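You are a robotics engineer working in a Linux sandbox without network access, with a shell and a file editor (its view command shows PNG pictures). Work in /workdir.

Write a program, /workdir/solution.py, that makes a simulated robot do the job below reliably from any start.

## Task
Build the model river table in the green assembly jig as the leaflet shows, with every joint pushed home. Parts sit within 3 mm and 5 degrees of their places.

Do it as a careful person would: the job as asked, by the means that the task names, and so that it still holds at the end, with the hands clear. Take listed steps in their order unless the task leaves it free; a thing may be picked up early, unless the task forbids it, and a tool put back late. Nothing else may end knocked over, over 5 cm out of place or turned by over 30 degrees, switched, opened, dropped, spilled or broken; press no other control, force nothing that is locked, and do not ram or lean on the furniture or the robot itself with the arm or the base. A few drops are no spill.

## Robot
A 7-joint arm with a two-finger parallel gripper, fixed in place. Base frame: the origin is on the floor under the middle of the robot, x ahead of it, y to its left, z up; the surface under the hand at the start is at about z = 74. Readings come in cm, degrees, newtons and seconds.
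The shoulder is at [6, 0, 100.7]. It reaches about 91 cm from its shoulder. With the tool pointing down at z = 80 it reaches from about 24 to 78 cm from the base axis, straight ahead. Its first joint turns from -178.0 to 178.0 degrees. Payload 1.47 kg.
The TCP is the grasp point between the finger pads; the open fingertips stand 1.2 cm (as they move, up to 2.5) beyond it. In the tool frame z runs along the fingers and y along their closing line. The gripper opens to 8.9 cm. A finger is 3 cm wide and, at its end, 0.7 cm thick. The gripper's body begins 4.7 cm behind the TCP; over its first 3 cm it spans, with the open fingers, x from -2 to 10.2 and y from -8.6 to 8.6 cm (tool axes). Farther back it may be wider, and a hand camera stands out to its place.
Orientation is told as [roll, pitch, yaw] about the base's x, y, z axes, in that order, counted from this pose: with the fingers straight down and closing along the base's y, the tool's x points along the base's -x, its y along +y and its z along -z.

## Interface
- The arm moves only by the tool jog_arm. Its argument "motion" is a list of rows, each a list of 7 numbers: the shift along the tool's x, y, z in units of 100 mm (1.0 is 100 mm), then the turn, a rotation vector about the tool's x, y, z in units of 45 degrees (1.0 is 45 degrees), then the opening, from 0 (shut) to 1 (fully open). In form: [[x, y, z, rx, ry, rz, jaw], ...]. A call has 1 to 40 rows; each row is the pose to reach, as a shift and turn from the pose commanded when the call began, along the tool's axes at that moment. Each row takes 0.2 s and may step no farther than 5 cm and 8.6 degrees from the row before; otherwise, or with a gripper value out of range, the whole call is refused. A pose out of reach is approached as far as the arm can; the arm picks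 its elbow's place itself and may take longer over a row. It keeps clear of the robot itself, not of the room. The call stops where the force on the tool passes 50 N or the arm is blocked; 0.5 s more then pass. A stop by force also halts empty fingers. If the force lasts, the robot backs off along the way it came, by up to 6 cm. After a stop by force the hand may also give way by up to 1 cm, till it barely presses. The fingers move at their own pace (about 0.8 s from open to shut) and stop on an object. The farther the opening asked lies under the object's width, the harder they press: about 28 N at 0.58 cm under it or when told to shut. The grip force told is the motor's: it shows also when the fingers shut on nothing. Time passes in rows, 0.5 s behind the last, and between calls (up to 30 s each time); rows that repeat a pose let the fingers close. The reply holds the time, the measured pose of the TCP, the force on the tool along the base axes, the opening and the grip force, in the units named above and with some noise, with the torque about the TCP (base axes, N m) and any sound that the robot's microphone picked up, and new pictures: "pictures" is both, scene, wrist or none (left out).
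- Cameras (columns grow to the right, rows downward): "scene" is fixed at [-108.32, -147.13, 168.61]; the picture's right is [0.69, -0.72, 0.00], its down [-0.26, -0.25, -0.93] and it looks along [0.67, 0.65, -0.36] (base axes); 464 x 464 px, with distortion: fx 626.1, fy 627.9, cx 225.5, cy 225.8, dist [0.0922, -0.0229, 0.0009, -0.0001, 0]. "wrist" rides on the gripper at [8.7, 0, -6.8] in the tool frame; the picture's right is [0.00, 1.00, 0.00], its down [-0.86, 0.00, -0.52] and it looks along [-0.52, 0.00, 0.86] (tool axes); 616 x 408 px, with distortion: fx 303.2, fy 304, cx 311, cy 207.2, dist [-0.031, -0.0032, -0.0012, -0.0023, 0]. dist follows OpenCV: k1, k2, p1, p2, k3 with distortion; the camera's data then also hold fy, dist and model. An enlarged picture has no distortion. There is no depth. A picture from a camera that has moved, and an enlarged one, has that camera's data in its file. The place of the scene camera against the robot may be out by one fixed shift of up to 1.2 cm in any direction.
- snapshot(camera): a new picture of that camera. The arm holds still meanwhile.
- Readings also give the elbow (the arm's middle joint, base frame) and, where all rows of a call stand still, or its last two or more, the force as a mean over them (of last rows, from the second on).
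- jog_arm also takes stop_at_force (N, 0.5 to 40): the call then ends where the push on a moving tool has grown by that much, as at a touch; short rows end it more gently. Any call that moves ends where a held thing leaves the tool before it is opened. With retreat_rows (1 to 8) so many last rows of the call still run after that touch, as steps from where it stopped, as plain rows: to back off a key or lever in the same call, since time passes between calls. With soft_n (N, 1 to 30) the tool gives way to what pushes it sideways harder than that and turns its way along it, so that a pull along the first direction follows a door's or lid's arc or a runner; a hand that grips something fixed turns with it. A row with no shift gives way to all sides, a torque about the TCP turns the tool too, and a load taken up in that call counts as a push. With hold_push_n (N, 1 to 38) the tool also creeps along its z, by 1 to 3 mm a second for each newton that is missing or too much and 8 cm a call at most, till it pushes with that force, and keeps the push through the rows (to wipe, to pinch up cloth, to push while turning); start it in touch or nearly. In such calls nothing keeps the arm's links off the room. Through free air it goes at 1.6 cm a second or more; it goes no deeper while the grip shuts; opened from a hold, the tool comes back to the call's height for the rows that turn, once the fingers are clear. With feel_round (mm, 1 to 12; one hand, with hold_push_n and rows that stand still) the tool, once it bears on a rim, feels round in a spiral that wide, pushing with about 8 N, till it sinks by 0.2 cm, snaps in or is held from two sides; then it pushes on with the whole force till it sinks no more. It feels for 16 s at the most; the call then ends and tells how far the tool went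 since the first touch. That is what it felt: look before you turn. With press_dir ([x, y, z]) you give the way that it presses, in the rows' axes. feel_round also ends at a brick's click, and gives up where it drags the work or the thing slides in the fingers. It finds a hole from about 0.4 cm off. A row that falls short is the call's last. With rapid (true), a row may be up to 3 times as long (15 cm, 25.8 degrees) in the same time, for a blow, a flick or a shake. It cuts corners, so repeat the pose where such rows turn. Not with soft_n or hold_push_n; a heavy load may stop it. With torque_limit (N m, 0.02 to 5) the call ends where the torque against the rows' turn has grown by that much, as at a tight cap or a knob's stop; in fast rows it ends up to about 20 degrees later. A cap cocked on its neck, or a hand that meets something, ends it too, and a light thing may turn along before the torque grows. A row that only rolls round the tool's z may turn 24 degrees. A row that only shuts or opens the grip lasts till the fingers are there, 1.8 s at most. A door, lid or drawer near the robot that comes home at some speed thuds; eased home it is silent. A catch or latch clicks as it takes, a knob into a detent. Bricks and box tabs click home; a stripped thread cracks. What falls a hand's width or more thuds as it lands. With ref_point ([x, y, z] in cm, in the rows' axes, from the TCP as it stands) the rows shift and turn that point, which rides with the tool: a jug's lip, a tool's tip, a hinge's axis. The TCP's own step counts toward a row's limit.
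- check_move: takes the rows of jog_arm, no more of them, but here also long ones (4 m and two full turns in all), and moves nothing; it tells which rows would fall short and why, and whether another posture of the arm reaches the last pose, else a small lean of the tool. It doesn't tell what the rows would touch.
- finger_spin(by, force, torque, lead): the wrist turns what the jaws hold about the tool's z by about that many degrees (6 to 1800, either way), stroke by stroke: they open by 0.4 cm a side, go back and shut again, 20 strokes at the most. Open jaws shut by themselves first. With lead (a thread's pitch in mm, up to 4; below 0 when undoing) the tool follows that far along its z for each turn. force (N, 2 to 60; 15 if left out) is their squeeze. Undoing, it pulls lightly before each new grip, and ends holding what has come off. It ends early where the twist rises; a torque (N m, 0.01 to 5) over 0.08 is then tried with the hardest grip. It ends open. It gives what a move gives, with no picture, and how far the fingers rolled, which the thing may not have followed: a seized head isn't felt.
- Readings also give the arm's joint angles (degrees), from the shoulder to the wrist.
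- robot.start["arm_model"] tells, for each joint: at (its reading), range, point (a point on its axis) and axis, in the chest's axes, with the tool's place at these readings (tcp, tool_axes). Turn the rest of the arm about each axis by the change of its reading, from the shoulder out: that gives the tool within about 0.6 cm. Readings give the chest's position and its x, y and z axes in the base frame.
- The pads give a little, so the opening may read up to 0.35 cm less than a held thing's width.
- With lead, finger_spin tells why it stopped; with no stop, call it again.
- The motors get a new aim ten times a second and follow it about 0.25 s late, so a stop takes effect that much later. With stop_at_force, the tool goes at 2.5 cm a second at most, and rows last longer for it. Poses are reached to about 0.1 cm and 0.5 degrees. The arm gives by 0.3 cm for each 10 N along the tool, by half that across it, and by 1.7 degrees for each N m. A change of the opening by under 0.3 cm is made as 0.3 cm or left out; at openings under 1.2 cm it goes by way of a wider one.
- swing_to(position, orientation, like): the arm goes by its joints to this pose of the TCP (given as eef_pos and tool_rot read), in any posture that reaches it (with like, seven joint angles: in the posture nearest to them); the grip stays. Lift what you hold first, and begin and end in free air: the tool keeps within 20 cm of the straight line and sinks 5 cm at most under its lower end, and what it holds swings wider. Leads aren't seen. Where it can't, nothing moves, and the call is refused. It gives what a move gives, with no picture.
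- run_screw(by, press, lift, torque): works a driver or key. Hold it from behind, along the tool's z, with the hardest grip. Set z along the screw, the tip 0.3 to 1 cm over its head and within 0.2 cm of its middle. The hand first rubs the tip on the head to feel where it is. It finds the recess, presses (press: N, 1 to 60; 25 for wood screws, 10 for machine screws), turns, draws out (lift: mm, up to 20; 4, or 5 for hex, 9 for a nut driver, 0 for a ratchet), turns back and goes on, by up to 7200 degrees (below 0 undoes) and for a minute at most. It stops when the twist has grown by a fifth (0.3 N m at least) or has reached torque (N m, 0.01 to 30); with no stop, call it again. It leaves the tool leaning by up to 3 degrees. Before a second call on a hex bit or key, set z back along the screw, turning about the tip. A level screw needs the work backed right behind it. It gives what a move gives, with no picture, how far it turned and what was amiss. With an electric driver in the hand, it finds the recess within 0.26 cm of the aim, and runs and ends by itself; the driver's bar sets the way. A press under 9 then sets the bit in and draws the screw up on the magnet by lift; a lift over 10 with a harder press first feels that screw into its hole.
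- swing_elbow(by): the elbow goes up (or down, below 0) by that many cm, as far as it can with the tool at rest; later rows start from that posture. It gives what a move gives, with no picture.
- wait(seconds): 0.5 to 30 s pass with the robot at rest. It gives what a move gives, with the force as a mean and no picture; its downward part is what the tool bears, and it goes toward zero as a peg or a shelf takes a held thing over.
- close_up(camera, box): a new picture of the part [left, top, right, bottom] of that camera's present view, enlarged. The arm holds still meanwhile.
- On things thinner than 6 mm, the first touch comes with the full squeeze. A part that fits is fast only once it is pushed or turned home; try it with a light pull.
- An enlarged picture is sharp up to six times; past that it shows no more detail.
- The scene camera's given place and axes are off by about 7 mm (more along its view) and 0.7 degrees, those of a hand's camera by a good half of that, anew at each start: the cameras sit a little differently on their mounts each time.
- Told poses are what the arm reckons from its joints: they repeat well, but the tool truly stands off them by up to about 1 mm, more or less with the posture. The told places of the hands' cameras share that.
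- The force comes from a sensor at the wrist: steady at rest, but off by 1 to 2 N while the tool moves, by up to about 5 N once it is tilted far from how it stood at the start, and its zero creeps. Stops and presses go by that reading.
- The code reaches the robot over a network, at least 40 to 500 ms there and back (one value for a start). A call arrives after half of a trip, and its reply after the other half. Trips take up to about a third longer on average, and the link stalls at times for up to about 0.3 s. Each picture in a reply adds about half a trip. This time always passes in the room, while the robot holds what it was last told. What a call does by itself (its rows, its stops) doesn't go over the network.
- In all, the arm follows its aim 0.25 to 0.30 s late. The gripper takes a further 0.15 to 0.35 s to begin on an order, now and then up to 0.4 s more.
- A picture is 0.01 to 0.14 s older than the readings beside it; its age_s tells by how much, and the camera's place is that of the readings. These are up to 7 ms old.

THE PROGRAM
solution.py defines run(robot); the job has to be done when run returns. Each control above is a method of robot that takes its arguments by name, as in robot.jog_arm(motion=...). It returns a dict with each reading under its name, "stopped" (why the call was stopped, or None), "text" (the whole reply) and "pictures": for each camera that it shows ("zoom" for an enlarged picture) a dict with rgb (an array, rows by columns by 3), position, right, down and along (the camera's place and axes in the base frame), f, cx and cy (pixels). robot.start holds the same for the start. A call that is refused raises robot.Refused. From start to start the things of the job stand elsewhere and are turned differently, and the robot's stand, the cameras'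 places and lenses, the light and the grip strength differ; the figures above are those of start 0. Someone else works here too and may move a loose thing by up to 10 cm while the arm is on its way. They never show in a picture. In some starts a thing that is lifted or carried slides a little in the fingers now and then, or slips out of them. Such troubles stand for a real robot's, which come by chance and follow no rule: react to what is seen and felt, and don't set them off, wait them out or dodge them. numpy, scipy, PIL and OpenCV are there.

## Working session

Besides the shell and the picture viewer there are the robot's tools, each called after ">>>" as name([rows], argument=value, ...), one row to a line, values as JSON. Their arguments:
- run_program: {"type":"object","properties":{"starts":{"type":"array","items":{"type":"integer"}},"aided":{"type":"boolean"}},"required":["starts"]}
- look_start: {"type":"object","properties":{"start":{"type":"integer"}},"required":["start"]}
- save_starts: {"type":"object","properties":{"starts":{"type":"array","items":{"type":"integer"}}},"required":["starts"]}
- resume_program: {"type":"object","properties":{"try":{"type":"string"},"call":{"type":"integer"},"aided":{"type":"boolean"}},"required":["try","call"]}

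Start 0 reads:
time_s: 0.0
eef_pos: [44.72, -29.16, 99.4]
tool_rot: [0.0, 0.0, 0.0]
contact_force: [0.0, 0.0, 0.0]
wrist_torque: [0.0, 0.0, 0.0]
finger_gap: 8.88
gripper_force: 0.0
joint angles: [-64.7, 2.2, 28.1, 110.2, -1.1, 67.8, 143.8]
elbow: [10.7, -4.11, 129.8]
chest position: [0.01, -0.02, 100.7]
chest axes: [[1.0, 0.0004, 0.0], [-0.0004, 1.0, 0.0], [0.0, 0.0, 1.0]]
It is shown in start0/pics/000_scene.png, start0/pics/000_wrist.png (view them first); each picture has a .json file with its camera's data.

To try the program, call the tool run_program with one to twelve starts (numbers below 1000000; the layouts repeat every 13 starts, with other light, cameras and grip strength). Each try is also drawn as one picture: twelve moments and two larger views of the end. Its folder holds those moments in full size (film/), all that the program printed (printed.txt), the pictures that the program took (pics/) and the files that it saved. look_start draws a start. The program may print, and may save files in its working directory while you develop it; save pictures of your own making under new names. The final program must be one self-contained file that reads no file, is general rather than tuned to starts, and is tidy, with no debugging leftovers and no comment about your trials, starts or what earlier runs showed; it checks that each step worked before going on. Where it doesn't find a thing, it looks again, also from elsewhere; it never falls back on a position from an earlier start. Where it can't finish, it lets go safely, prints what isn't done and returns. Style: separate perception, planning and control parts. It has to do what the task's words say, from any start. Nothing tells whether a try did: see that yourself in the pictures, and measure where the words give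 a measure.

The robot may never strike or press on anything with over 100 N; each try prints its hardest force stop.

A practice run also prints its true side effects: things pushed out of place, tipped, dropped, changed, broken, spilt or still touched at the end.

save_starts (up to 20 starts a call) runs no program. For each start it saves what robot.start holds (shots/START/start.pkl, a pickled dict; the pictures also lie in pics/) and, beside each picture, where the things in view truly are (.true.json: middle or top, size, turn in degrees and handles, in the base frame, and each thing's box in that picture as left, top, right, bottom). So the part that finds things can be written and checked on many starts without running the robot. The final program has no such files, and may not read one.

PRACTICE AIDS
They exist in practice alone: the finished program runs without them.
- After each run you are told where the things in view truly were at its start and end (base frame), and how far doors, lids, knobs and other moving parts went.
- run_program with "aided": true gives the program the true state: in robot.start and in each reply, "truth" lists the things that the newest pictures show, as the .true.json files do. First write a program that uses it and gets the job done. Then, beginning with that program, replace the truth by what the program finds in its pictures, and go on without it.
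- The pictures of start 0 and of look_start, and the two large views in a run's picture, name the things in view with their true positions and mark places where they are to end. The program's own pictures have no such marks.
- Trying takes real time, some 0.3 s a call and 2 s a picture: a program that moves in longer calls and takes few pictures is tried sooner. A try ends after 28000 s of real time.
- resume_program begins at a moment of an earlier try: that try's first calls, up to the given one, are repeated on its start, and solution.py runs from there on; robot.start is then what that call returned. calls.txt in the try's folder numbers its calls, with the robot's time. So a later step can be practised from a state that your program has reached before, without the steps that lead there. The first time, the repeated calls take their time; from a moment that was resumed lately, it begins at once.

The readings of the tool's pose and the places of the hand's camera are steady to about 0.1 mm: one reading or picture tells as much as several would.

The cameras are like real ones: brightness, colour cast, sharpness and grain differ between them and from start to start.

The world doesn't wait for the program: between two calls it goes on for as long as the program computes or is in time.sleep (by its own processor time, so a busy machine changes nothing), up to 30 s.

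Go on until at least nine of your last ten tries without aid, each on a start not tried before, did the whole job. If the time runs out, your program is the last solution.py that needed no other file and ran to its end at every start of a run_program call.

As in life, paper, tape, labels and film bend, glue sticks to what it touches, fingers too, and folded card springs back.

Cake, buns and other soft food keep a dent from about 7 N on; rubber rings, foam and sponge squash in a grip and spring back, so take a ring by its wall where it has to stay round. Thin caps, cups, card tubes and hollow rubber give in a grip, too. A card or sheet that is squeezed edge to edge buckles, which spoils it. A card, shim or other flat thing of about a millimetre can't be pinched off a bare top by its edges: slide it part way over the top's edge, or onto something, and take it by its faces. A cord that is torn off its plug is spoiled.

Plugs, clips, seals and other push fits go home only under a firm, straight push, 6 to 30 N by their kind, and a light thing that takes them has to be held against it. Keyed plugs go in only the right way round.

```bash
cd /workdir; ls -laR . | head -50; cat start0/pics/*.json; nproc; python3 -V; python3 -c "import cv2, scipy, numpy; print(cv2.__version__, scipy.__version__, numpy.__version__)"
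```

```text
.:
total 16
drwxr-xr-x  4 agent agent 4096 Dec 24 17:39 .
drwxr-xr-x 22 root  root  4096 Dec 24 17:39 ..
drwxr-xr-x  2 agent agent 4096 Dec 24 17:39 pics
drwxr-xr-x  3 agent agent 4096 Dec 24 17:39 start0

./pics:
total 8
drwxr-xr-x 2 agent agent 4096 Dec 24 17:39 .
drwxr-xr-x 4 agent agent 4096 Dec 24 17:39 ..

./start0:
total 12
drwxr-xr-x 3 agent agent 4096 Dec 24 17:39 .
drwxr-xr-x 4 agent agent 4096 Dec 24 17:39 ..
drwxr-xr-x 2 agent agent 4096 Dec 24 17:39 pics

./start0/pics:
total 672
drwxr-xr-x 2 agent agent   4096 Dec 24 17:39 .
drwxr-xr-x 3 agent agent   4096 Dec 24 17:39 ..
-rw-r--r-- 1 agent agent    278 Jan  1  1970 000_scene.json
-rw-r--r-- 1 agent agent 329852 Jan  1  1970 000_scene.png
-rw-r--r-- 1 agent agent    276 Jan  1  1970 000_wrist.json
-rw-r--r-- 1 agent agent 336335 Jan  1  1970 000_wrist.png
{"position": [-108.32, -147.13, 168.61], "right": [0.693, -0.7209, 0.0], "down": [-0.2608, -0.2508, -0.9322], "along": [0.6721, 0.6461, -0.3618], "f": 626.1, "cx": 225.5, "cy": 225.8, "fy": 627.9, "dist": [0.0922, -0.0229, 0.0009, -0.0001, 0], "model": "radial", "age_s": 0.036}{"position": [36.07, -29.19, 106.13], "right": [-0.0005, 1.0, -0.0019], "down": [0.8562, 0.0015, 0.5168], "along": [0.5168, -0.0014, -0.8562], "f": 303.2, "cx": 311.0, "cy": 207.2, "fy": 304.0, "dist": [-0.031, -0.0032, -0.0012, -0.0023, 0], "model": "radial", "age_s": 0.037}2
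Python 3.13.15
4.12.0 1.16.1 2.3.5
```

View /workdir/start0/pics/000_scene.png

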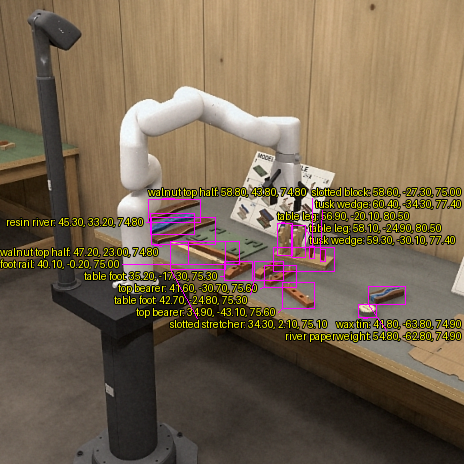

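View /workdir/start0/pics/000_wrist.png

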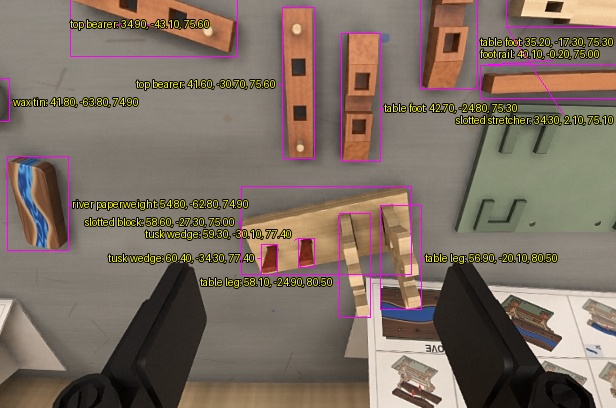

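>>> save_starts(starts=[0,1,2,3,4,5,6,7,8,9,10,11,12])

```text
shots/0: start.pkl, pics/000_scene.true.json, pics/000_wrist.true.json
shots/1: start.pkl, pics/000_scene.true.json, pics/000_wrist.true.json
shots/2: start.pkl, pics/000_scene.true.json, pics/000_wrist.true.json
shots/3: start.pkl, pics/000_scene.true.json, pics/000_wrist.true.json
shots/4: start.pkl, pics/000_scene.true.json, pics/000_wrist.true.json
shots/5: start.pkl, pics/000_scene.true.json, pics/000_wrist.true.json
shots/6: start.pkl, pics/000_scene.true.json, pics/000_wrist.true.json
shots/7: start.pkl, pics/000_scene.true.json, pics/000_wrist.true.json
shots/8: start.pkl, pics/000_scene.true.json, pics/000_wrist.true.json
shots/9: start.pkl, pics/000_scene.true.json, pics/000_wrist.true.json
shots/10: start.pkl, pics/000_scene.true.json, pics/000_wrist.true.json
shots/11: start.pkl, pics/000_scene.true.json, pics/000_wrist.true.json
shots/12: start.pkl, pics/000_scene.true.json, pics/000_wrist.true.json
```

>>> look_start(start=1)

```text
time_s: 0.0
eef_pos: [36.51, -28.43, 108.57]
tool_rot: [0.0, 0.0, 0.0]
contact_force: [0.0, 0.0, 0.0]
wrist_torque: [0.0, 0.0, 0.0]
finger_gap: 8.88
gripper_force: 0.1
joint angles: [-34.3, -12.0, -7.6, 110.1, -1.6, 81.8, 138.5]
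elbow: [4.79, 0.0, 130.39]
chest position: [-0.01, 0.01, 100.7]
chest axes: [[1.0, 0.0004, 0.0], [-0.0004, 1.0, 0.0], [0.0, 0.0, 1.0]]
pictures: runs/002_start1/pics/000_scene.png, runs/002_start1/pics/000_wrist.png
```

```bash
cd /workdir; cat shots/0/pics/000_scene.true.json; echo; python3 -c "
import pickle
d=pickle.load(open('shots/0/start.pkl','rb'))
for k,v in d.items():
    if k=='pictures':
        for c,p in v.items(): print(c,{a:(b if a!='rgb' else b.shape) for a,b in p.items()})
    else: print(k,v)
"; ls shots/0/pics
```

```text
{"time_s": 0.0, "things": [{"name": "table foot", "centre": [35.2, -17.3, 75.3], "size": [2.6, 12.0, 2.6], "yaw": 93.0, "tilt": 0, "foot_top_z": [74.0, 76.6], "box": [224, 261, 252, 280]}, {"name": "table leg", "centre": [56.9, -20.1, 80.5], "size": [1.2, 9.4, 11.4], "yaw": -76.0, "tilt": 0, "foot_top_z": [74.8, 86.1], "box": [277, 223, 292, 255]}, {"name": "tusk wedge", "centre": [59.3, -30.1, 77.4], "size": [1.7, 0.7, 5.2], "yaw": -76.0, "tilt": 0, "foot_top_z": [74.8, 80.0], "box": [309, 246, 314, 258]}, {"name": "top bearer", "centre": [41.6, -30.7, 75.6], "size": [2.6, 13.6, 3.2], "yaw": -89.0, "tilt": 0, "foot_top_z": [74.0, 77.2], "box": [264, 265, 296, 287]}, {"name": "walnut top half", "centre": [47.2, 23.0, 74.8], "size": [30.0, 6.3, 1.6], "yaw": 1.0, "tilt": 0, "foot_top_z": [74.0, 75.6], "box": [151, 217, 215, 244]}, {"name": "table foot", "centre": [42.7, -24.8, 75.3], "size": [2.6, 12.0, 2.6], "yaw": -90.0, "tilt": 0, "foot_top_z": [74.0, 76.6], "box": [254, 261, 283, 280]}, {"name": "table leg", "centre": [58.1, -24.9, 80.5], "size": [1.2, 9.4, 11.4], "yaw": -76.0, "tilt": 0, "foot_top_z": [74.8, 86.1], "box": [291, 225, 305, 257]}, {"name": "tusk wedge", "centre": [60.4, -34.3, 77.4], "size": [1.7, 0.7, 5.2], "yaw":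 -76.0, "tilt": 0, "foot_top_z": [74.8, 80.0], "box": [320, 249, 325, 261]}, {"name": "top bearer", "centre": [34.9, -43.1, 75.6], "size": [2.6, 13.6, 3.2], "yaw": -18.0, "tilt": 0, "foot_top_z": [74.0, 77.2], "box": [282, 282, 314, 308]}, {"name": "walnut top half", "centre": [58.8, 43.8, 74.8], "size": [30.0, 6.3, 1.6], "yaw": 1.0, "tilt": 0, "foot_top_z": [74.0, 75.6], "box": [148, 199, 200, 222]}, {"name": "foot rail", "centre": [40.1, -0.2, 75.0], "size": [24.0, 1.6, 2.0], "yaw": -87.0, "tilt": 0, "foot_top_z": [74.0, 76.1], "box": [188, 241, 239, 264]}, {"name": "slotted stretcher", "centre": [34.3, 2.1, 75.1], "size": [27.0, 2.4, 2.2], "yaw": -90.0, "tilt": 0, "foot_top_z": [74.0, 76.2], "box": [170, 241, 225, 269]}, {"name": "resin river", "centre": [45.3, 33.2, 74.8], "size": [30.0, 5.5, 1.6], "yaw": 2.0, "tilt": 0, "foot_top_z": [74.0, 75.6], "box": [150, 213, 194, 234]}, {"name": "slotted block", "centre": [58.6, -27.3, 75.0], "size": [20.0, 8.0, 2.0], "yaw": -76.0, "tilt": 0, "foot_top_z": [74.0, 76.0], "box": [273, 247, 334, 271]}, {"name": "wax tin", "centre": [41.8, -63.8, 74.9], "size": [5.3, 5.3, 1.8], "yaw": -100.0, "tilt": 0, "foot_top_z": [74.0, 75.8], "box": [358, 304, 376, 317]}, {"name": "river paperweight", "centre": [54.8, -62.8, 74.9], "size": [12.0, 4.2, 1.9], "yaw": -15.0, "tilt": 0, "foot_top_z": [74.0, 75.9], "box": [368, 286, 405, 304]}]}
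stopped None
text time_s: 0.0
eef_pos: [44.72, -29.16, 99.4]
tool_rot: [0.0, 0.0, 0.0]
contact_force: [0.0, 0.0, 0.0]
wrist_torque: [0.0, 0.0, 0.0]
finger_gap: 8.88
gripper_force: 0.0
joint angles: [-64.7, 2.2, 28.1, 110.2, -1.1, 67.8, 143.8]
elbow: [10.7, -4.11, 129.8]
chest position: [0.01, -0.02, 100.7]
chest axes: [[1.0, 0.0004, 0.0], [-0.0004, 1.0, 0.0], [0.0, 0.0, 1.0]]
time_s 0.0
eef_pos [44.72, -29.16, 99.4]
tool_rot [0.0, 0.0, 0.0]
contact_force [0.0, 0.0, 0.0]
wrist_torque [0.0, 0.0, 0.0]
finger_gap 8.88
gripper_force 0.0
joint angles [-64.7, 2.2, 28.1, 110.2, -1.1, 67.8, 143.8]
elbow [10.7, -4.11, 129.8]
chest position [0.01, -0.02, 100.7]
chest axes [[1.0, 0.0004, 0.0], [-0.0004, 1.0, 0.0], [0.0, 0.0, 1.0]]
scene {'position': array([-108.32, -147.13,  168.61]), 'right': array([ 0.693 , -0.7209,  0.    ]), 'down': array([-0.2608, -0.2508, -0.9322]), 'along': array([ 0.6721,  0.6461, -0.3618]), 'f': 626.1, 'cx': 225.5, 'cy': 225.8, 'fy': 627.9, 'dist': array([ 0.0922, -0.0229,  0.0009, -0.0001,  0.    ]), 'model': 'radial', 'age_s': 0.036, 'rgb': (464, 464, 3)}
wrist {'position': array([ 36.07, -29.19, 106.13]), 'right': array([-5.0e-04,  1.0e+00, -1.9e-03]), 'down': array([0.8562, 0.0015, 0.5168]), 'along': array([ 0.5168, -0.0014, -0.8562]), 'f': 303.2, 'cx': 311.0, 'cy': 207.2, 'fy': 304.0, 'dist': array([-0.031 , -0.0032, -0.0012, -0.0023,  0.    ]), 'model': 'radial', 'age_s': 0.037, 'rgb': (408, 616, 3)}
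arm_model {'at': [-64.66, 2.17, 28.08, 110.24, -1.07, 67.82, 143.79], 'range': [[-175.0, 175.0], [-116.0, 118.0], [-175.0, 175.0], [-3.0, 181.0], [-175.0, 175.0], [-95.0, 178.0], [-175.0, 175.0]], 'point': [[6.0, 0.0, 0.0], [6.0, 0.0, 0.0], [6.48, -1.0, 29.28], [10.69, -4.13, 29.1], [38.56, -24.71, 23.37], [38.56, -24.71, 23.37], [44.7, -29.19, 13.67]], 'axis': [[0.0, 0.0, 1.0], [0.9038, 0.4279, 0.0], [0.0162, -0.0343, 0.9993], [0.5962, 0.8027, 0.0179], [0.7475, -0.5468, -0.3771], [0.5906, 0.807, 0.0005], [0.0007, 0.0001, -1.0]], 'slides': [False, False, False, False, False, False, False], 'tcp': [44.71, -29.19, -1.31], 'tool_axes': [[-1.0, -0.0002, -0.0007], [-0.0002, 1.0, 0.0001], [0.0007, 0.0001, -1.0]]}
000_scene.json
000_scene.png
000_scene.true.json
000_wrist.json
000_wrist.png
000_wrist.true.json
```

View /workdir/runs/002_start1/pics/000_scene.png

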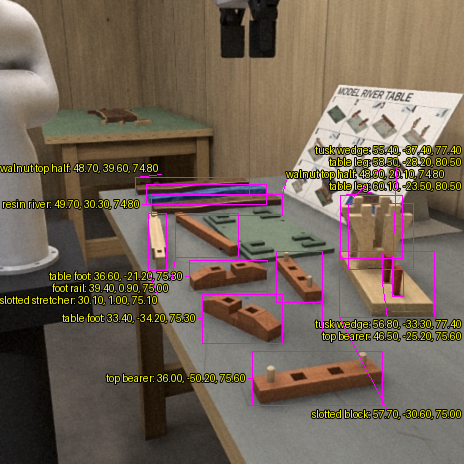

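View /workdir/runs/002_start1/pics/000_wrist.png

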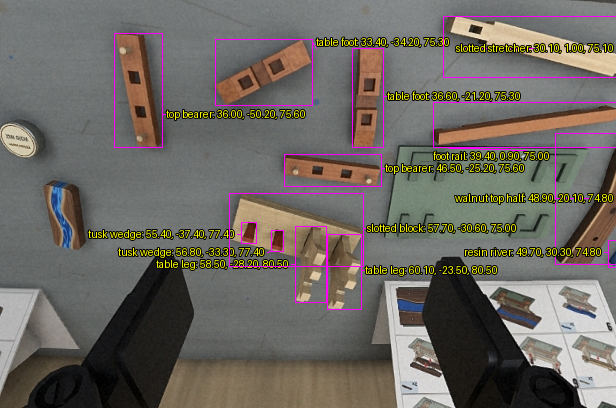

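```bash
cd /workdir; mkdir -p dev; cat > dev/ov.py <<'E'
import pickle, json, numpy as np, cv2
ims=[];ws=[]
for s in range(13):
    d=pickle.load(open(f'shots/{s}/start.pkl','rb'))
    print('==',s,d['eef_pos'],d['tool_rot'],d['joint angles'],d['pictures']['scene']['position'],d['pictures']['scene']['rgb'].shape,d['pictures']['wrist']['rgb'].shape,d['pictures']['wrist']['f'],d['pictures']['wrist']['position']-np.array(d['eef_pos']),d['pictures']['wrist']['along'], d['chest position'])
    th={}
    for c in ('scene','wrist'):
        for t in json.load(open(f'shots/{s}/pics/000_{c}.true.json'))['things']:
            th[(t['name'],tuple(t['centre']))]=t
    for k in sorted(th): 
        t=th[k]; print('   ',t['name'],t['centre'],t['size'],t['yaw'],t['tilt'], {a:b for a,b in t.items() if a not in('name','centre','size','yaw','tilt','box','foot_top_z')} or '')
    ims.append(cv2.resize(d['pictures']['scene']['rgb'],(464,464)))
    ws.append(cv2.resize(d['pictures']['wrist']['rgb'],(616,408)))
ims+= [ims[0]*0]*3; ws+=[ws[0]*0]*2
cv2.imwrite('dev/m_scene.png',np.vstack([np.hstack(ims[i*4:i*4+4]) for i in range(4)])[...,::-1])
cv2.imwrite('dev/m_wrist.png',np.vstack([np.hstack(ws[i*3:i*3+3]) for i in range(5)])[...,::-1])
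E
python3 dev/ov.py
```

```text
== 0 [44.72, -29.16, 99.4] [0.0, 0.0, 0.0] [-64.7, 2.2, 28.1, 110.2, -1.1, 67.8, 143.8] [-108.32 -147.13  168.61] (464, 464, 3) (408, 616, 3) 303.2 [-8.65 -0.03  6.73] [ 0.5168 -0.0014 -0.8562] [0.01, -0.02, 100.7]
    foot rail [40.1, -0.2, 75.0] [24.0, 1.6, 2.0] -87.0 0 
    resin river [45.3, 33.2, 74.8] [30.0, 5.5, 1.6] 2.0 0 
    river paperweight [54.8, -62.8, 74.9] [12.0, 4.2, 1.9] -15.0 0 
    slotted block [58.6, -27.3, 75.0] [20.0, 8.0, 2.0] -76.0 0 
    slotted stretcher [34.3, 2.1, 75.1] [27.0, 2.4, 2.2] -90.0 0 
    table foot [35.2, -17.3, 75.3] [2.6, 12.0, 2.6] 93.0 0 
    table foot [42.7, -24.8, 75.3] [2.6, 12.0, 2.6] -90.0 0 
    table leg [56.9, -20.1, 80.5] [1.2, 9.4, 11.4] -76.0 0 
    table leg [58.1, -24.9, 80.5] [1.2, 9.4, 11.4] -76.0 0 
    top bearer [34.9, -43.1, 75.6] [2.6, 13.6, 3.2] -18.0 0 
    top bearer [41.6, -30.7, 75.6] [2.6, 13.6, 3.2] -89.0 0 
    tusk wedge [59.3, -30.1, 77.4] [1.7, 0.7, 5.2] -76.0 0 
    tusk wedge [60.4, -34.3, 77.4] [1.7, 0.7, 5.2] -76.0 0 
    walnut top half [47.2, 23.0, 74.8] [30.0, 6.3, 1.6] 1.0 0 
    walnut top half [58.8, 43.8, 74.8] [30.0, 6.3, 1.6] 1.0 0 
    wax tin [41.8, -63.8, 74.9] [5.3, 5.3, 1.8] -100.0 0 
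== 1 [36.51, -28.43, 108.57] [0.0, 0.0, 0.0] [-34.3, -12.0, -7.6, 110.1, -1.6, 81.8, 138.5] [ 10.8  -92.33 107.72] (464, 464, 3) (408, 616, 3) 303.2 [-8.66  0.02  6.74] [ 0.5171  0.0009 -0.8559] [-0.01, 0.01, 100.7]
    foot rail [39.4, 0.9, 75.0] [24.0, 1.6, 2.0] -81.0 0 
    resin river [49.7, 30.3, 74.8] [30.0, 5.5, 1.6] 1.0 0 
    slotted block [57.7, -30.6, 75.0] [20.0, 8.0, 2.0] -109.0 0 
    slotted stretcher [30.1, 1.0, 75.1] [27.0, 2.4, 2.2] -100.0 0 
    table foot [33.4, -34.2, 75.3] [2.6, 12.0, 2.6] 25.0 0 
    table foot [36.6, -21.2, 75.3] [2.6, 12.0, 2.6] 90.0 0 
    table leg [58.5, -28.2, 80.5] [1.2, 9.4, 11.4] -109.0 0 
    table leg [60.1, -23.5, 80.5] [1.2, 9.4, 11.4] -109.0 0 
    top bearer [36.0, -50.2, 75.6] [2.6, 13.6, 3.2] 85.0 0 
    top bearer [46.5, -25.2, 75.6] [2.6, 13.6, 3.2] -7.0 0 
    tusk wedge [55.4, -37.4, 77.4] [1.7, 0.7, 5.2] -109.0 0 
    tusk wedge [56.8, -33.3, 77.4] [1.7, 0.7, 5.2] -109.0 0 
    walnut top half [48.7, 39.6, 74.8] [30.0, 6.3, 1.6] -2.0 0 
    walnut top half [48.9, 20.1, 74.8] [30.0, 6.3, 1.6] -2.0 0 
== 2 [46.07, -4.54, 98.53] [-0.1, 0.0, 0.0] [-93.0, -50.2, 65.6, 124.4, 44.7, 84.2, 136.0] [ 66.96 -94.12 114.39] (464, 464, 3) (408, 616, 3) 303.2 [-8.67  0.02  6.77] [ 5.173e-01  5.000e-04 -8.558e-01] [0.02, 0.01, 100.69]
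    foot rail [40.2, 30.8, 75.0] [24.0, 1.6, 2.0] 130.0 0 
    resin river [26.2, 60.4, 74.8] [30.0, 5.5, 1.6] 45.0 0 
    slotted block [72.4, 12.5, 75.0] [20.0, 8.0, 2.0] -46.0 0 
    slotted stretcher [34.5, 21.5, 75.1] [27.0, 2.4, 2.2] -43.0 0 
    table foot [56.2, 13.5, 75.3] [2.6, 12.0, 2.6] -117.0 0 
    table foot [62.1, 23.6, 75.3] [2.6, 12.0, 2.6] -55.0 0 
    table leg [67.2, 17.9, 80.5] [1.2, 9.4, 11.4] -46.0 0 
    table leg [70.7, 14.3, 80.5] [1.2, 9.4, 11.4] -46.0 0 
    top bearer [60.7, -2.1, 75.6] [2.6, 13.6, 3.2] 20.0 0 
    top bearer [71.6, 1.2, 75.6] [2.6, 13.6, 3.2] -139.0 0 
    tusk wedge [74.3, 10.5, 77.4] [1.7, 0.7, 5.2] -46.0 0 
    tusk wedge [77.4, 7.4, 77.4] [1.7, 0.7, 5.2] -46.0 0 
    walnut top half [19.2, 67.7, 74.8] [30.0, 6.3, 1.6] 51.0 0 
    walnut top half [29.6, 47.8, 74.8] [30.0, 6.3, 1.6] 49.0 0 
== 3 [27.13, 45.2, 108.35] [0.0, 0.1, -0.2] [64.7, 4.1, 0.2, 92.9, 0.1, 83.0, -114.9] [ 42.76 -70.44 113.48] (464, 464, 3) (408, 616, 3) 303.2 [-8.62  0.01  6.8 ] [ 5.155e-01 -6.000e-04 -8.570e-01] [-0.01, -0.0, 100.71]
    foot rail [43.6, 20.0, 75.0] [24.0, 1.6, 2.0] 135.0 0 
    resin river [27.0, 52.4, 74.8] [30.0, 5.5, 1.6] 49.0 0 
    slotted stretcher [47.0, 4.0, 75.1] [27.0, 2.4, 2.2] 146.0 0 
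    table foot [31.4, 17.8, 75.3] [2.6, 12.0, 2.6] 83.0 0 
    table foot [59.3, 19.5, 75.3] [2.6, 12.0, 2.6] -41.0 0 
    table leg [67.5, 18.6, 80.5] [1.2, 9.4, 11.4] -42.0 0 
    table leg [71.2, 15.2, 80.5] [1.2, 9.4, 11.4] -42.0 0 
    top bearer [70.7, -1.4, 75.6] [2.6, 13.6, 3.2] 32.0 0 
    top bearer [85.3, 1.2, 75.6] [2.6, 13.6, 3.2] 125.0 0 
    tusk wedge [75.2, 11.7, 77.4] [1.7, 0.7, 5.2] -42.0 0 
    tusk wedge [78.5, 8.8, 77.4] [1.7, 0.7, 5.2] -42.0 0 
    walnut top half [19.0, 60.7, 74.8] [30.0, 6.3, 1.6] 46.0 0 
    walnut top half [33.5, 41.2, 74.8] [30.0, 6.3, 1.6] -135.0 0 
== 4 [36.75, 34.11, 104.32] [0.0, 0.0, 0.0] [47.3, -3.9, 0.7, 108.8, 0.1, 75.1, -132.1] [-48.35  44.09 111.27] (464, 464, 3) (408, 616, 3) 303.2 [-8.66 -0.01  6.75] [ 5.182e-01  3.000e-04 -8.553e-01] [0.0, -0.0, 100.7]
    foot rail [35.4, 28.0, 75.0] [24.0, 1.6, 2.0] -47.0 0 
    leaflet [70.6, 55.3, 87.3] [42.0, 19.3, 26.5] -41.0 0 
    resin river [21.7, 60.3, 74.8] [30.0, 5.5, 1.6] 43.0 0 
    slotted stretcher [31.9, 25.3, 75.1] [27.0, 2.4, 2.2] -44.0 0 
    table foot [56.3, 17.3, 75.3] [2.6, 12.0, 2.6] -58.0 0 
    table foot [62.9, 10.7, 75.3] [2.6, 12.0, 2.6] -17.0 0 
    table leg [66.7, 26.0, 80.5] [1.2, 9.4, 11.4] -43.0 0 
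    table leg [70.3, 22.6, 80.5] [1.2, 9.4, 11.4] -43.0 0 
    top bearer [60.3, 40.5, 75.6] [2.6, 13.6, 3.2] -126.0 0 
    top bearer [82.7, 4.8, 75.6] [2.6, 13.6, 3.2] -174.0 0 
    tusk wedge [74.2, 19.0, 77.4] [1.7, 0.7, 5.2] -43.0 0 
    tusk wedge [77.4, 16.0, 77.4] [1.7, 0.7, 5.2] -43.0 0 
    walnut top half [27.2, 81.4, 74.8] [30.0, 6.3, 1.6] -128.0 0 
    walnut top half [30.3, 55.2, 74.8] [30.0, 6.3, 1.6] 46.0 0 
== 5 [24.31, 40.14, 103.65] [0.0, 0.0, 0.0] [65.2, -7.3, 0.3, 113.5, 0.0, 73.8, -114.6] [ 99.46 -76.72 125.93] (464, 464, 3) (408, 616, 3) 303.2 [-8.65  0.    6.78] [ 0.5164  0.0013 -0.8564] [0.0, 0.0, 100.7]
    foot rail [42.9, 28.6, 75.0] [24.0, 1.6, 2.0] -42.0 0 
    resin river [30.2, 63.7, 74.8] [30.0, 5.5, 1.6] 43.0 0 
    slotted stretcher [34.5, 23.0, 75.1] [27.0, 2.4, 2.2] 147.0 0 
    table foot [53.7, 10.9, 75.3] [2.6, 12.0, 2.6] -124.0 0 
    table foot [84.8, 34.9, 75.3] [2.6, 12.0, 2.6] -123.0 0 
    table leg [69.2, 27.2, 80.5] [1.2, 9.4, 11.4] -46.0 0 
    table leg [72.7, 23.6, 80.5] [1.2, 9.4, 11.4] -46.0 0 
    top bearer [60.6, 14.1, 75.6] [2.6, 13.6, 3.2] 44.0 0 
    top bearer [62.9, -0.4, 75.6] [2.6, 13.6, 3.2] -119.0 0 
    tusk wedge [76.4, 19.8, 77.4] [1.7, 0.7, 5.2] -46.0 0 
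    tusk wedge [79.4, 16.7, 77.4] [1.7, 0.7, 5.2] -46.0 0 
    walnut top half [20.7, 70.8, 74.8] [30.0, 6.3, 1.6] -141.0 0 
    walnut top half [29.1, 44.6, 74.8] [30.0, 6.3, 1.6] 47.0 0 
== 6 [30.19, 27.3, 99.27] [-0.1, 0.1, 0.1] [47.6, -21.1, 0.8, 133.7, 0.3, 67.6, -131.9] [ 77.81 -75.22 136.2 ] (464, 464, 3) (408, 616, 3) 303.2 [-8.64  0.01  6.76] [ 5.167e-01 -4.000e-04 -8.562e-01] [-0.0, -0.0, 100.71]
    foot rail [30.2, 32.6, 75.0] [24.0, 1.6, 2.0] -38.0 0 
    resin river [10.2, 58.1, 74.8] [30.0, 5.5, 1.6] 45.0 0 
    slotted stretcher [29.4, 22.3, 75.1] [27.0, 2.4, 2.2] 143.0 0 
    table foot [44.8, 23.1, 75.3] [2.6, 12.0, 2.6] -61.0 0 
    table foot [52.5, 21.7, 75.3] [2.6, 12.0, 2.6] -41.0 0 
    table leg [62.3, 29.4, 80.5] [1.2, 9.4, 11.4] -36.0 0 
    table leg [66.4, 26.5, 80.5] [1.2, 9.4, 11.4] -36.0 0 
    top bearer [49.2, 5.6, 75.6] [2.6, 13.6, 3.2] -35.0 0 
    top bearer [56.9, 0.5, 75.6] [2.6, 13.6, 3.2] 125.0 0 
    tusk wedge [70.7, 23.4, 77.4] [1.7, 0.7, 5.2] -36.0 0 
    tusk wedge [74.2, 20.9, 77.4] [1.7, 0.7, 5.2] -36.0 0 
    walnut top half [5.5, 66.6, 74.8] [30.0, 6.3, 1.6] 43.0 0 
    walnut top half [18.2, 48.5, 74.8] [30.0, 6.3, 1.6] 43.0 0 
== 7 [41.61, -20.26, 103.73] [0.1, -0.1, 0.0] [-41.8, -13.7, 10.8, 119.4, 2.7, 74.1, 148.0] [ 14.82 -96.83 108.08] (464, 464, 3) (408, 616, 3) 303.2 [-8.62  0.02  6.79] [ 5.174e-01  1.000e-04 -8.557e-01] [0.0, 0.03, 100.7]
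    foot rail [39.7, -9.0, 75.0] [24.0, 1.6, 2.0] -89.0 0 
    resin river [45.7, 23.1, 74.8] [30.0, 5.5, 1.6] -6.0 0 
    slotted block [59.9, -36.0, 75.0] [20.0, 8.0, 2.0] -90.0 0 
    slotted stretcher [30.3, -16.6, 75.1] [27.0, 2.4, 2.2] 95.0 0 
    table foot [43.7, -38.8, 75.3] [2.6, 12.0, 2.6] 94.0 0 
    table foot [47.2, -27.0, 75.3] [2.6, 12.0, 2.6] -14.0 0 
    table leg [59.9, -33.5, 80.5] [1.2, 9.4, 11.4] -90.0 0 
    table leg [59.9, -28.5, 80.5] [1.2, 9.4, 11.4] -90.0 0 
    top bearer [42.2, -45.9, 75.6] [2.6, 13.6, 3.2] -80.0 0 
    top bearer [47.3, -53.8, 75.6] [2.6, 13.6, 3.2] 86.0 0 
    tusk wedge [59.9, -43.2, 77.4] [1.7, 0.7, 5.2] -90.0 0 
    tusk wedge [59.9, -38.8, 77.4] [1.7, 0.7, 5.2] -90.0 0 
    walnut top half [46.9, 13.1, 74.8] [30.0, 6.3, 1.6] 176.0 0 
    walnut top half [49.0, 33.6, 74.8] [30.0, 6.3, 1.6] 5.0 0 
== 8 [36.67, 13.82, 108.76] [0.0, 0.0, 0.0] [66.1, -33.2, -30.1, 122.4, -15.9, 87.2, -139.0] [ 61.43 -55.16 107.76] (464, 464, 3) (408, 616, 3) 303.2 [-8.65  0.02  6.77] [ 5.164e-01 -8.000e-04 -8.564e-01] [-0.03, -0.01, 100.7]
    foot rail [24.1, 34.5, 75.0] [24.0, 1.6, 2.0] 139.0 0 
    resin river [7.4, 68.5, 74.8] [30.0, 5.5, 1.6] 47.0 0 
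    slotted stretcher [21.0, 29.3, 75.1] [27.0, 2.4, 2.2] -44.0 0 
    table foot [44.9, 33.4, 75.3] [2.6, 12.0, 2.6] -15.0 0 
    table foot [68.3, 11.7, 75.3] [2.6, 12.0, 2.6] -31.0 0 
    table leg [57.1, 39.5, 80.5] [1.2, 9.4, 11.4] -47.0 0 
    table leg [60.5, 35.9, 80.5] [1.2, 9.4, 11.4] -47.0 0 
    top bearer [41.0, 13.2, 75.6] [2.6, 13.6, 3.2] -47.0 0 
    top bearer [57.6, 14.7, 75.6] [2.6, 13.6, 3.2] 151.0 0 
    tusk wedge [64.2, 32.0, 77.4] [1.7, 0.7, 5.2] -47.0 0 
    tusk wedge [67.2, 28.8, 77.4] [1.7, 0.7, 5.2] -47.0 0 
    walnut top half [-1.0, 74.8, 74.8] [30.0, 6.3, 1.6] 51.0 0 
    walnut top half [13.0, 61.8, 74.8] [30.0, 6.3, 1.6] 45.0 0 
== 9 [40.16, 5.8, 108.32] [0.0, -0.1, 0.1] [82.5, -47.0, -46.8, 120.0, -32.4, 95.2, -136.9] [ -4.23 -79.49 106.28] (464, 464, 3) (408, 616, 3) 303.2 [-8.66 -0.02  6.73] [ 0.519  -0.0009 -0.8548] [-0.01, 0.0, 100.71]
    foot rail [40.8, 6.8, 75.0] [24.0, 1.6, 2.0] -97.0 0 
    resin river [50.7, 34.2, 74.8] [30.0, 5.5, 1.6] 5.0 0 
    slotted stretcher [33.5, 3.7, 75.1] [27.0, 2.4, 2.2] -97.0 0 
    table foot [48.3, -16.4, 75.3] [2.6, 12.0, 2.6] 81.0 0 
    table foot [63.3, 1.5, 75.3] [2.6, 12.0, 2.6] 35.0 0 
    table leg [59.6, -23.2, 80.5] [1.2, 9.4, 11.4] -90.0 0 
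    table leg [59.7, -28.2, 80.5] [1.2, 9.4, 11.4] -90.0 0 
    top bearer [32.4, -40.7, 75.6] [2.6, 13.6, 3.2] 151.0 0 
    top bearer [41.1, -23.5, 75.6] [2.6, 13.6, 3.2] -96.0 0 
    tusk wedge [59.7, -37.9, 77.4] [1.7, 0.7, 5.2] -90.0 0 
    tusk wedge [59.7, -33.5, 77.4] [1.7, 0.7, 5.2] -90.0 0 
    walnut top half [48.3, 25.2, 74.8] [30.0, 6.3, 1.6] 0.0 0 
    walnut top half [50.0, 46.9, 74.8] [30.0, 6.3, 1.6] 0.0 0 
== 10 [43.08, 14.29, 103.32] [0.0, 0.0, 0.0] [93.7, -35.1, -56.8, 120.7, -29.2, 81.6, -133.0] [103.44 -46.56 106.44] (464, 464, 3) (408, 616, 3) 303.2 [-8.65 -0.02  6.77] [ 5.160e-01  2.000e-04 -8.566e-01] [-0.0, 0.0, 100.7]
    foot rail [35.5, 26.3, 75.0] [24.0, 1.6, 2.0] -45.0 0 
    resin river [26.0, 59.4, 74.8] [30.0, 5.5, 1.6] 38.0 0 
    slotted block [68.4, 12.3, 75.0] [20.0, 8.0, 2.0] -45.0 0 
    slotted stretcher [37.3, 13.9, 75.1] [27.0, 2.4, 2.2] -57.0 0 
    table foot [51.4, 16.3, 75.3] [2.6, 12.0, 2.6] 153.0 0 
    table foot [59.4, -3.3, 75.3] [2.6, 12.0, 2.6] -27.0 0 
    table leg [63.0, 17.6, 80.5] [1.2, 9.4, 11.4] -45.0 0 
    table leg [66.6, 14.1, 80.5] [1.2, 9.4, 11.4] -45.0 0 
    top bearer [83.8, 3.5, 75.6] [2.6, 13.6, 3.2] 120.0 0 
    top bearer [86.4, 24.6, 75.6] [2.6, 13.6, 3.2] 47.0 0 
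    tusk wedge [70.4, 10.4, 77.4] [1.7, 0.7, 5.2] -45.0 0 
    tusk wedge [73.5, 7.3, 77.4] [1.7, 0.7, 5.2] -45.0 0 
    walnut top half [12.3, 65.4, 74.8] [30.0, 6.3, 1.6] -133.0 0 
    walnut top half [28.5, 44.7, 74.8] [30.0, 6.3, 1.6] 47.0 0 
== 11 [44.17, -13.82, 102.53] [0.0, 0.0, 0.2] [-104.5, -44.9, 62.5, 119.0, 38.8, 86.7, 126.3] [-10.8  -83.49 107.27] (464, 464, 3) (408, 616, 3) 303.2 [-8.63 -0.04  6.75] [ 0.5171  0.0016 -0.856 ] [0.03, 0.02, 100.69]
    foot rail [36.3, 3.0, 75.0] [24.0, 1.6, 2.0] -67.0 0 
    leaflet [76.7, 3.2, 87.3] [42.0, 19.3, 26.5] -90.0 0 
    resin river [48.3, 34.7, 74.8] [30.0, 5.5, 1.6] 0.0 0 
    slotted block [57.3, -27.3, 75.0] [20.0, 8.0, 2.0] -90.0 0 
    slotted stretcher [27.1, 13.6, 75.1] [27.0, 2.4, 2.2] 96.0 0 
    table foot [28.5, -23.2, 75.3] [2.6, 12.0, 2.6] 173.0 0 
    table foot [36.2, -40.1, 75.3] [2.6, 12.0, 2.6] 88.0 0 
    table leg [57.3, -24.8, 80.5] [1.2, 9.4, 11.4] -90.0 0 
    table leg [57.3, -19.8, 80.5] [1.2, 9.4, 11.4] -90.0 0 
    top bearer [42.6, -23.8, 75.6] [2.6, 13.6, 3.2] 124.0 0 
    top bearer [49.4, -45.1, 75.6] [2.6, 13.6, 3.2] -135.0 0 
    tusk wedge [57.3, -34.5, 77.4] [1.7, 0.7, 5.2] -90.0 0 
    tusk wedge [57.3, -30.1, 77.4] [1.7, 0.7, 5.2] -90.0 0 
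    walnut top half [48.3, 25.2, 74.8] [30.0, 6.3, 1.6] 0.0 0 
    walnut top half [48.3, 43.2, 74.8] [30.0, 6.3, 1.6] 0.0 0 
== 12 [38.43, -7.82, 108.57] [0.0, 0.1, -0.1] [-89.3, -51.7, 45.7, 120.9, 34.6, 98.9, 129.2] [   5.76 -120.9   141.83] (464, 464, 3) (408, 616, 3) 303.2 [-8.67 -0.01  6.78] [ 5.17e-01  1.00e-04 -8.56e-01] [0.01, 0.02, 100.7]
    foot rail [40.6, 3.2, 75.0] [24.0, 1.6, 2.0] -95.0 0 
    resin river [47.3, 33.6, 74.8] [30.0, 5.5, 1.6] 3.0 0 
    slotted block [59.0, -24.7, 75.0] [20.0, 8.0, 2.0] -93.0 0 
    slotted stretcher [30.9, 0.4, 75.1] [27.0, 2.4, 2.2] 72.0 0 
    table foot [43.4, -23.1, 75.3] [2.6, 12.0, 2.6] 94.0 0 
    table foot [71.4, -39.0, 75.3] [2.6, 12.0, 2.6] -22.0 0 
    table leg [59.1, -22.2, 80.5] [1.2, 9.4, 11.4] -93.0 0 
    table leg [59.4, -17.3, 80.5] [1.2, 9.4, 11.4] -93.0 0 
    top bearer [35.2, -33.9, 75.6] [2.6, 13.6, 3.2] 162.0 0 
    top bearer [51.0, -43.2, 75.6] [2.6, 13.6, 3.2] 24.0 0 
    tusk wedge [58.6, -31.9, 77.4] [1.7, 0.7, 5.2] -93.0 0 
    tusk wedge [58.8, -27.5, 77.4] [1.7, 0.7, 5.2] -93.0 0 
    walnut top half [41.6, 43.6, 74.8] [30.0, 6.3, 1.6] -3.0 0 
    walnut top half [46.7, 23.2, 74.8] [30.0, 6.3, 1.6] 9.0 0 
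```

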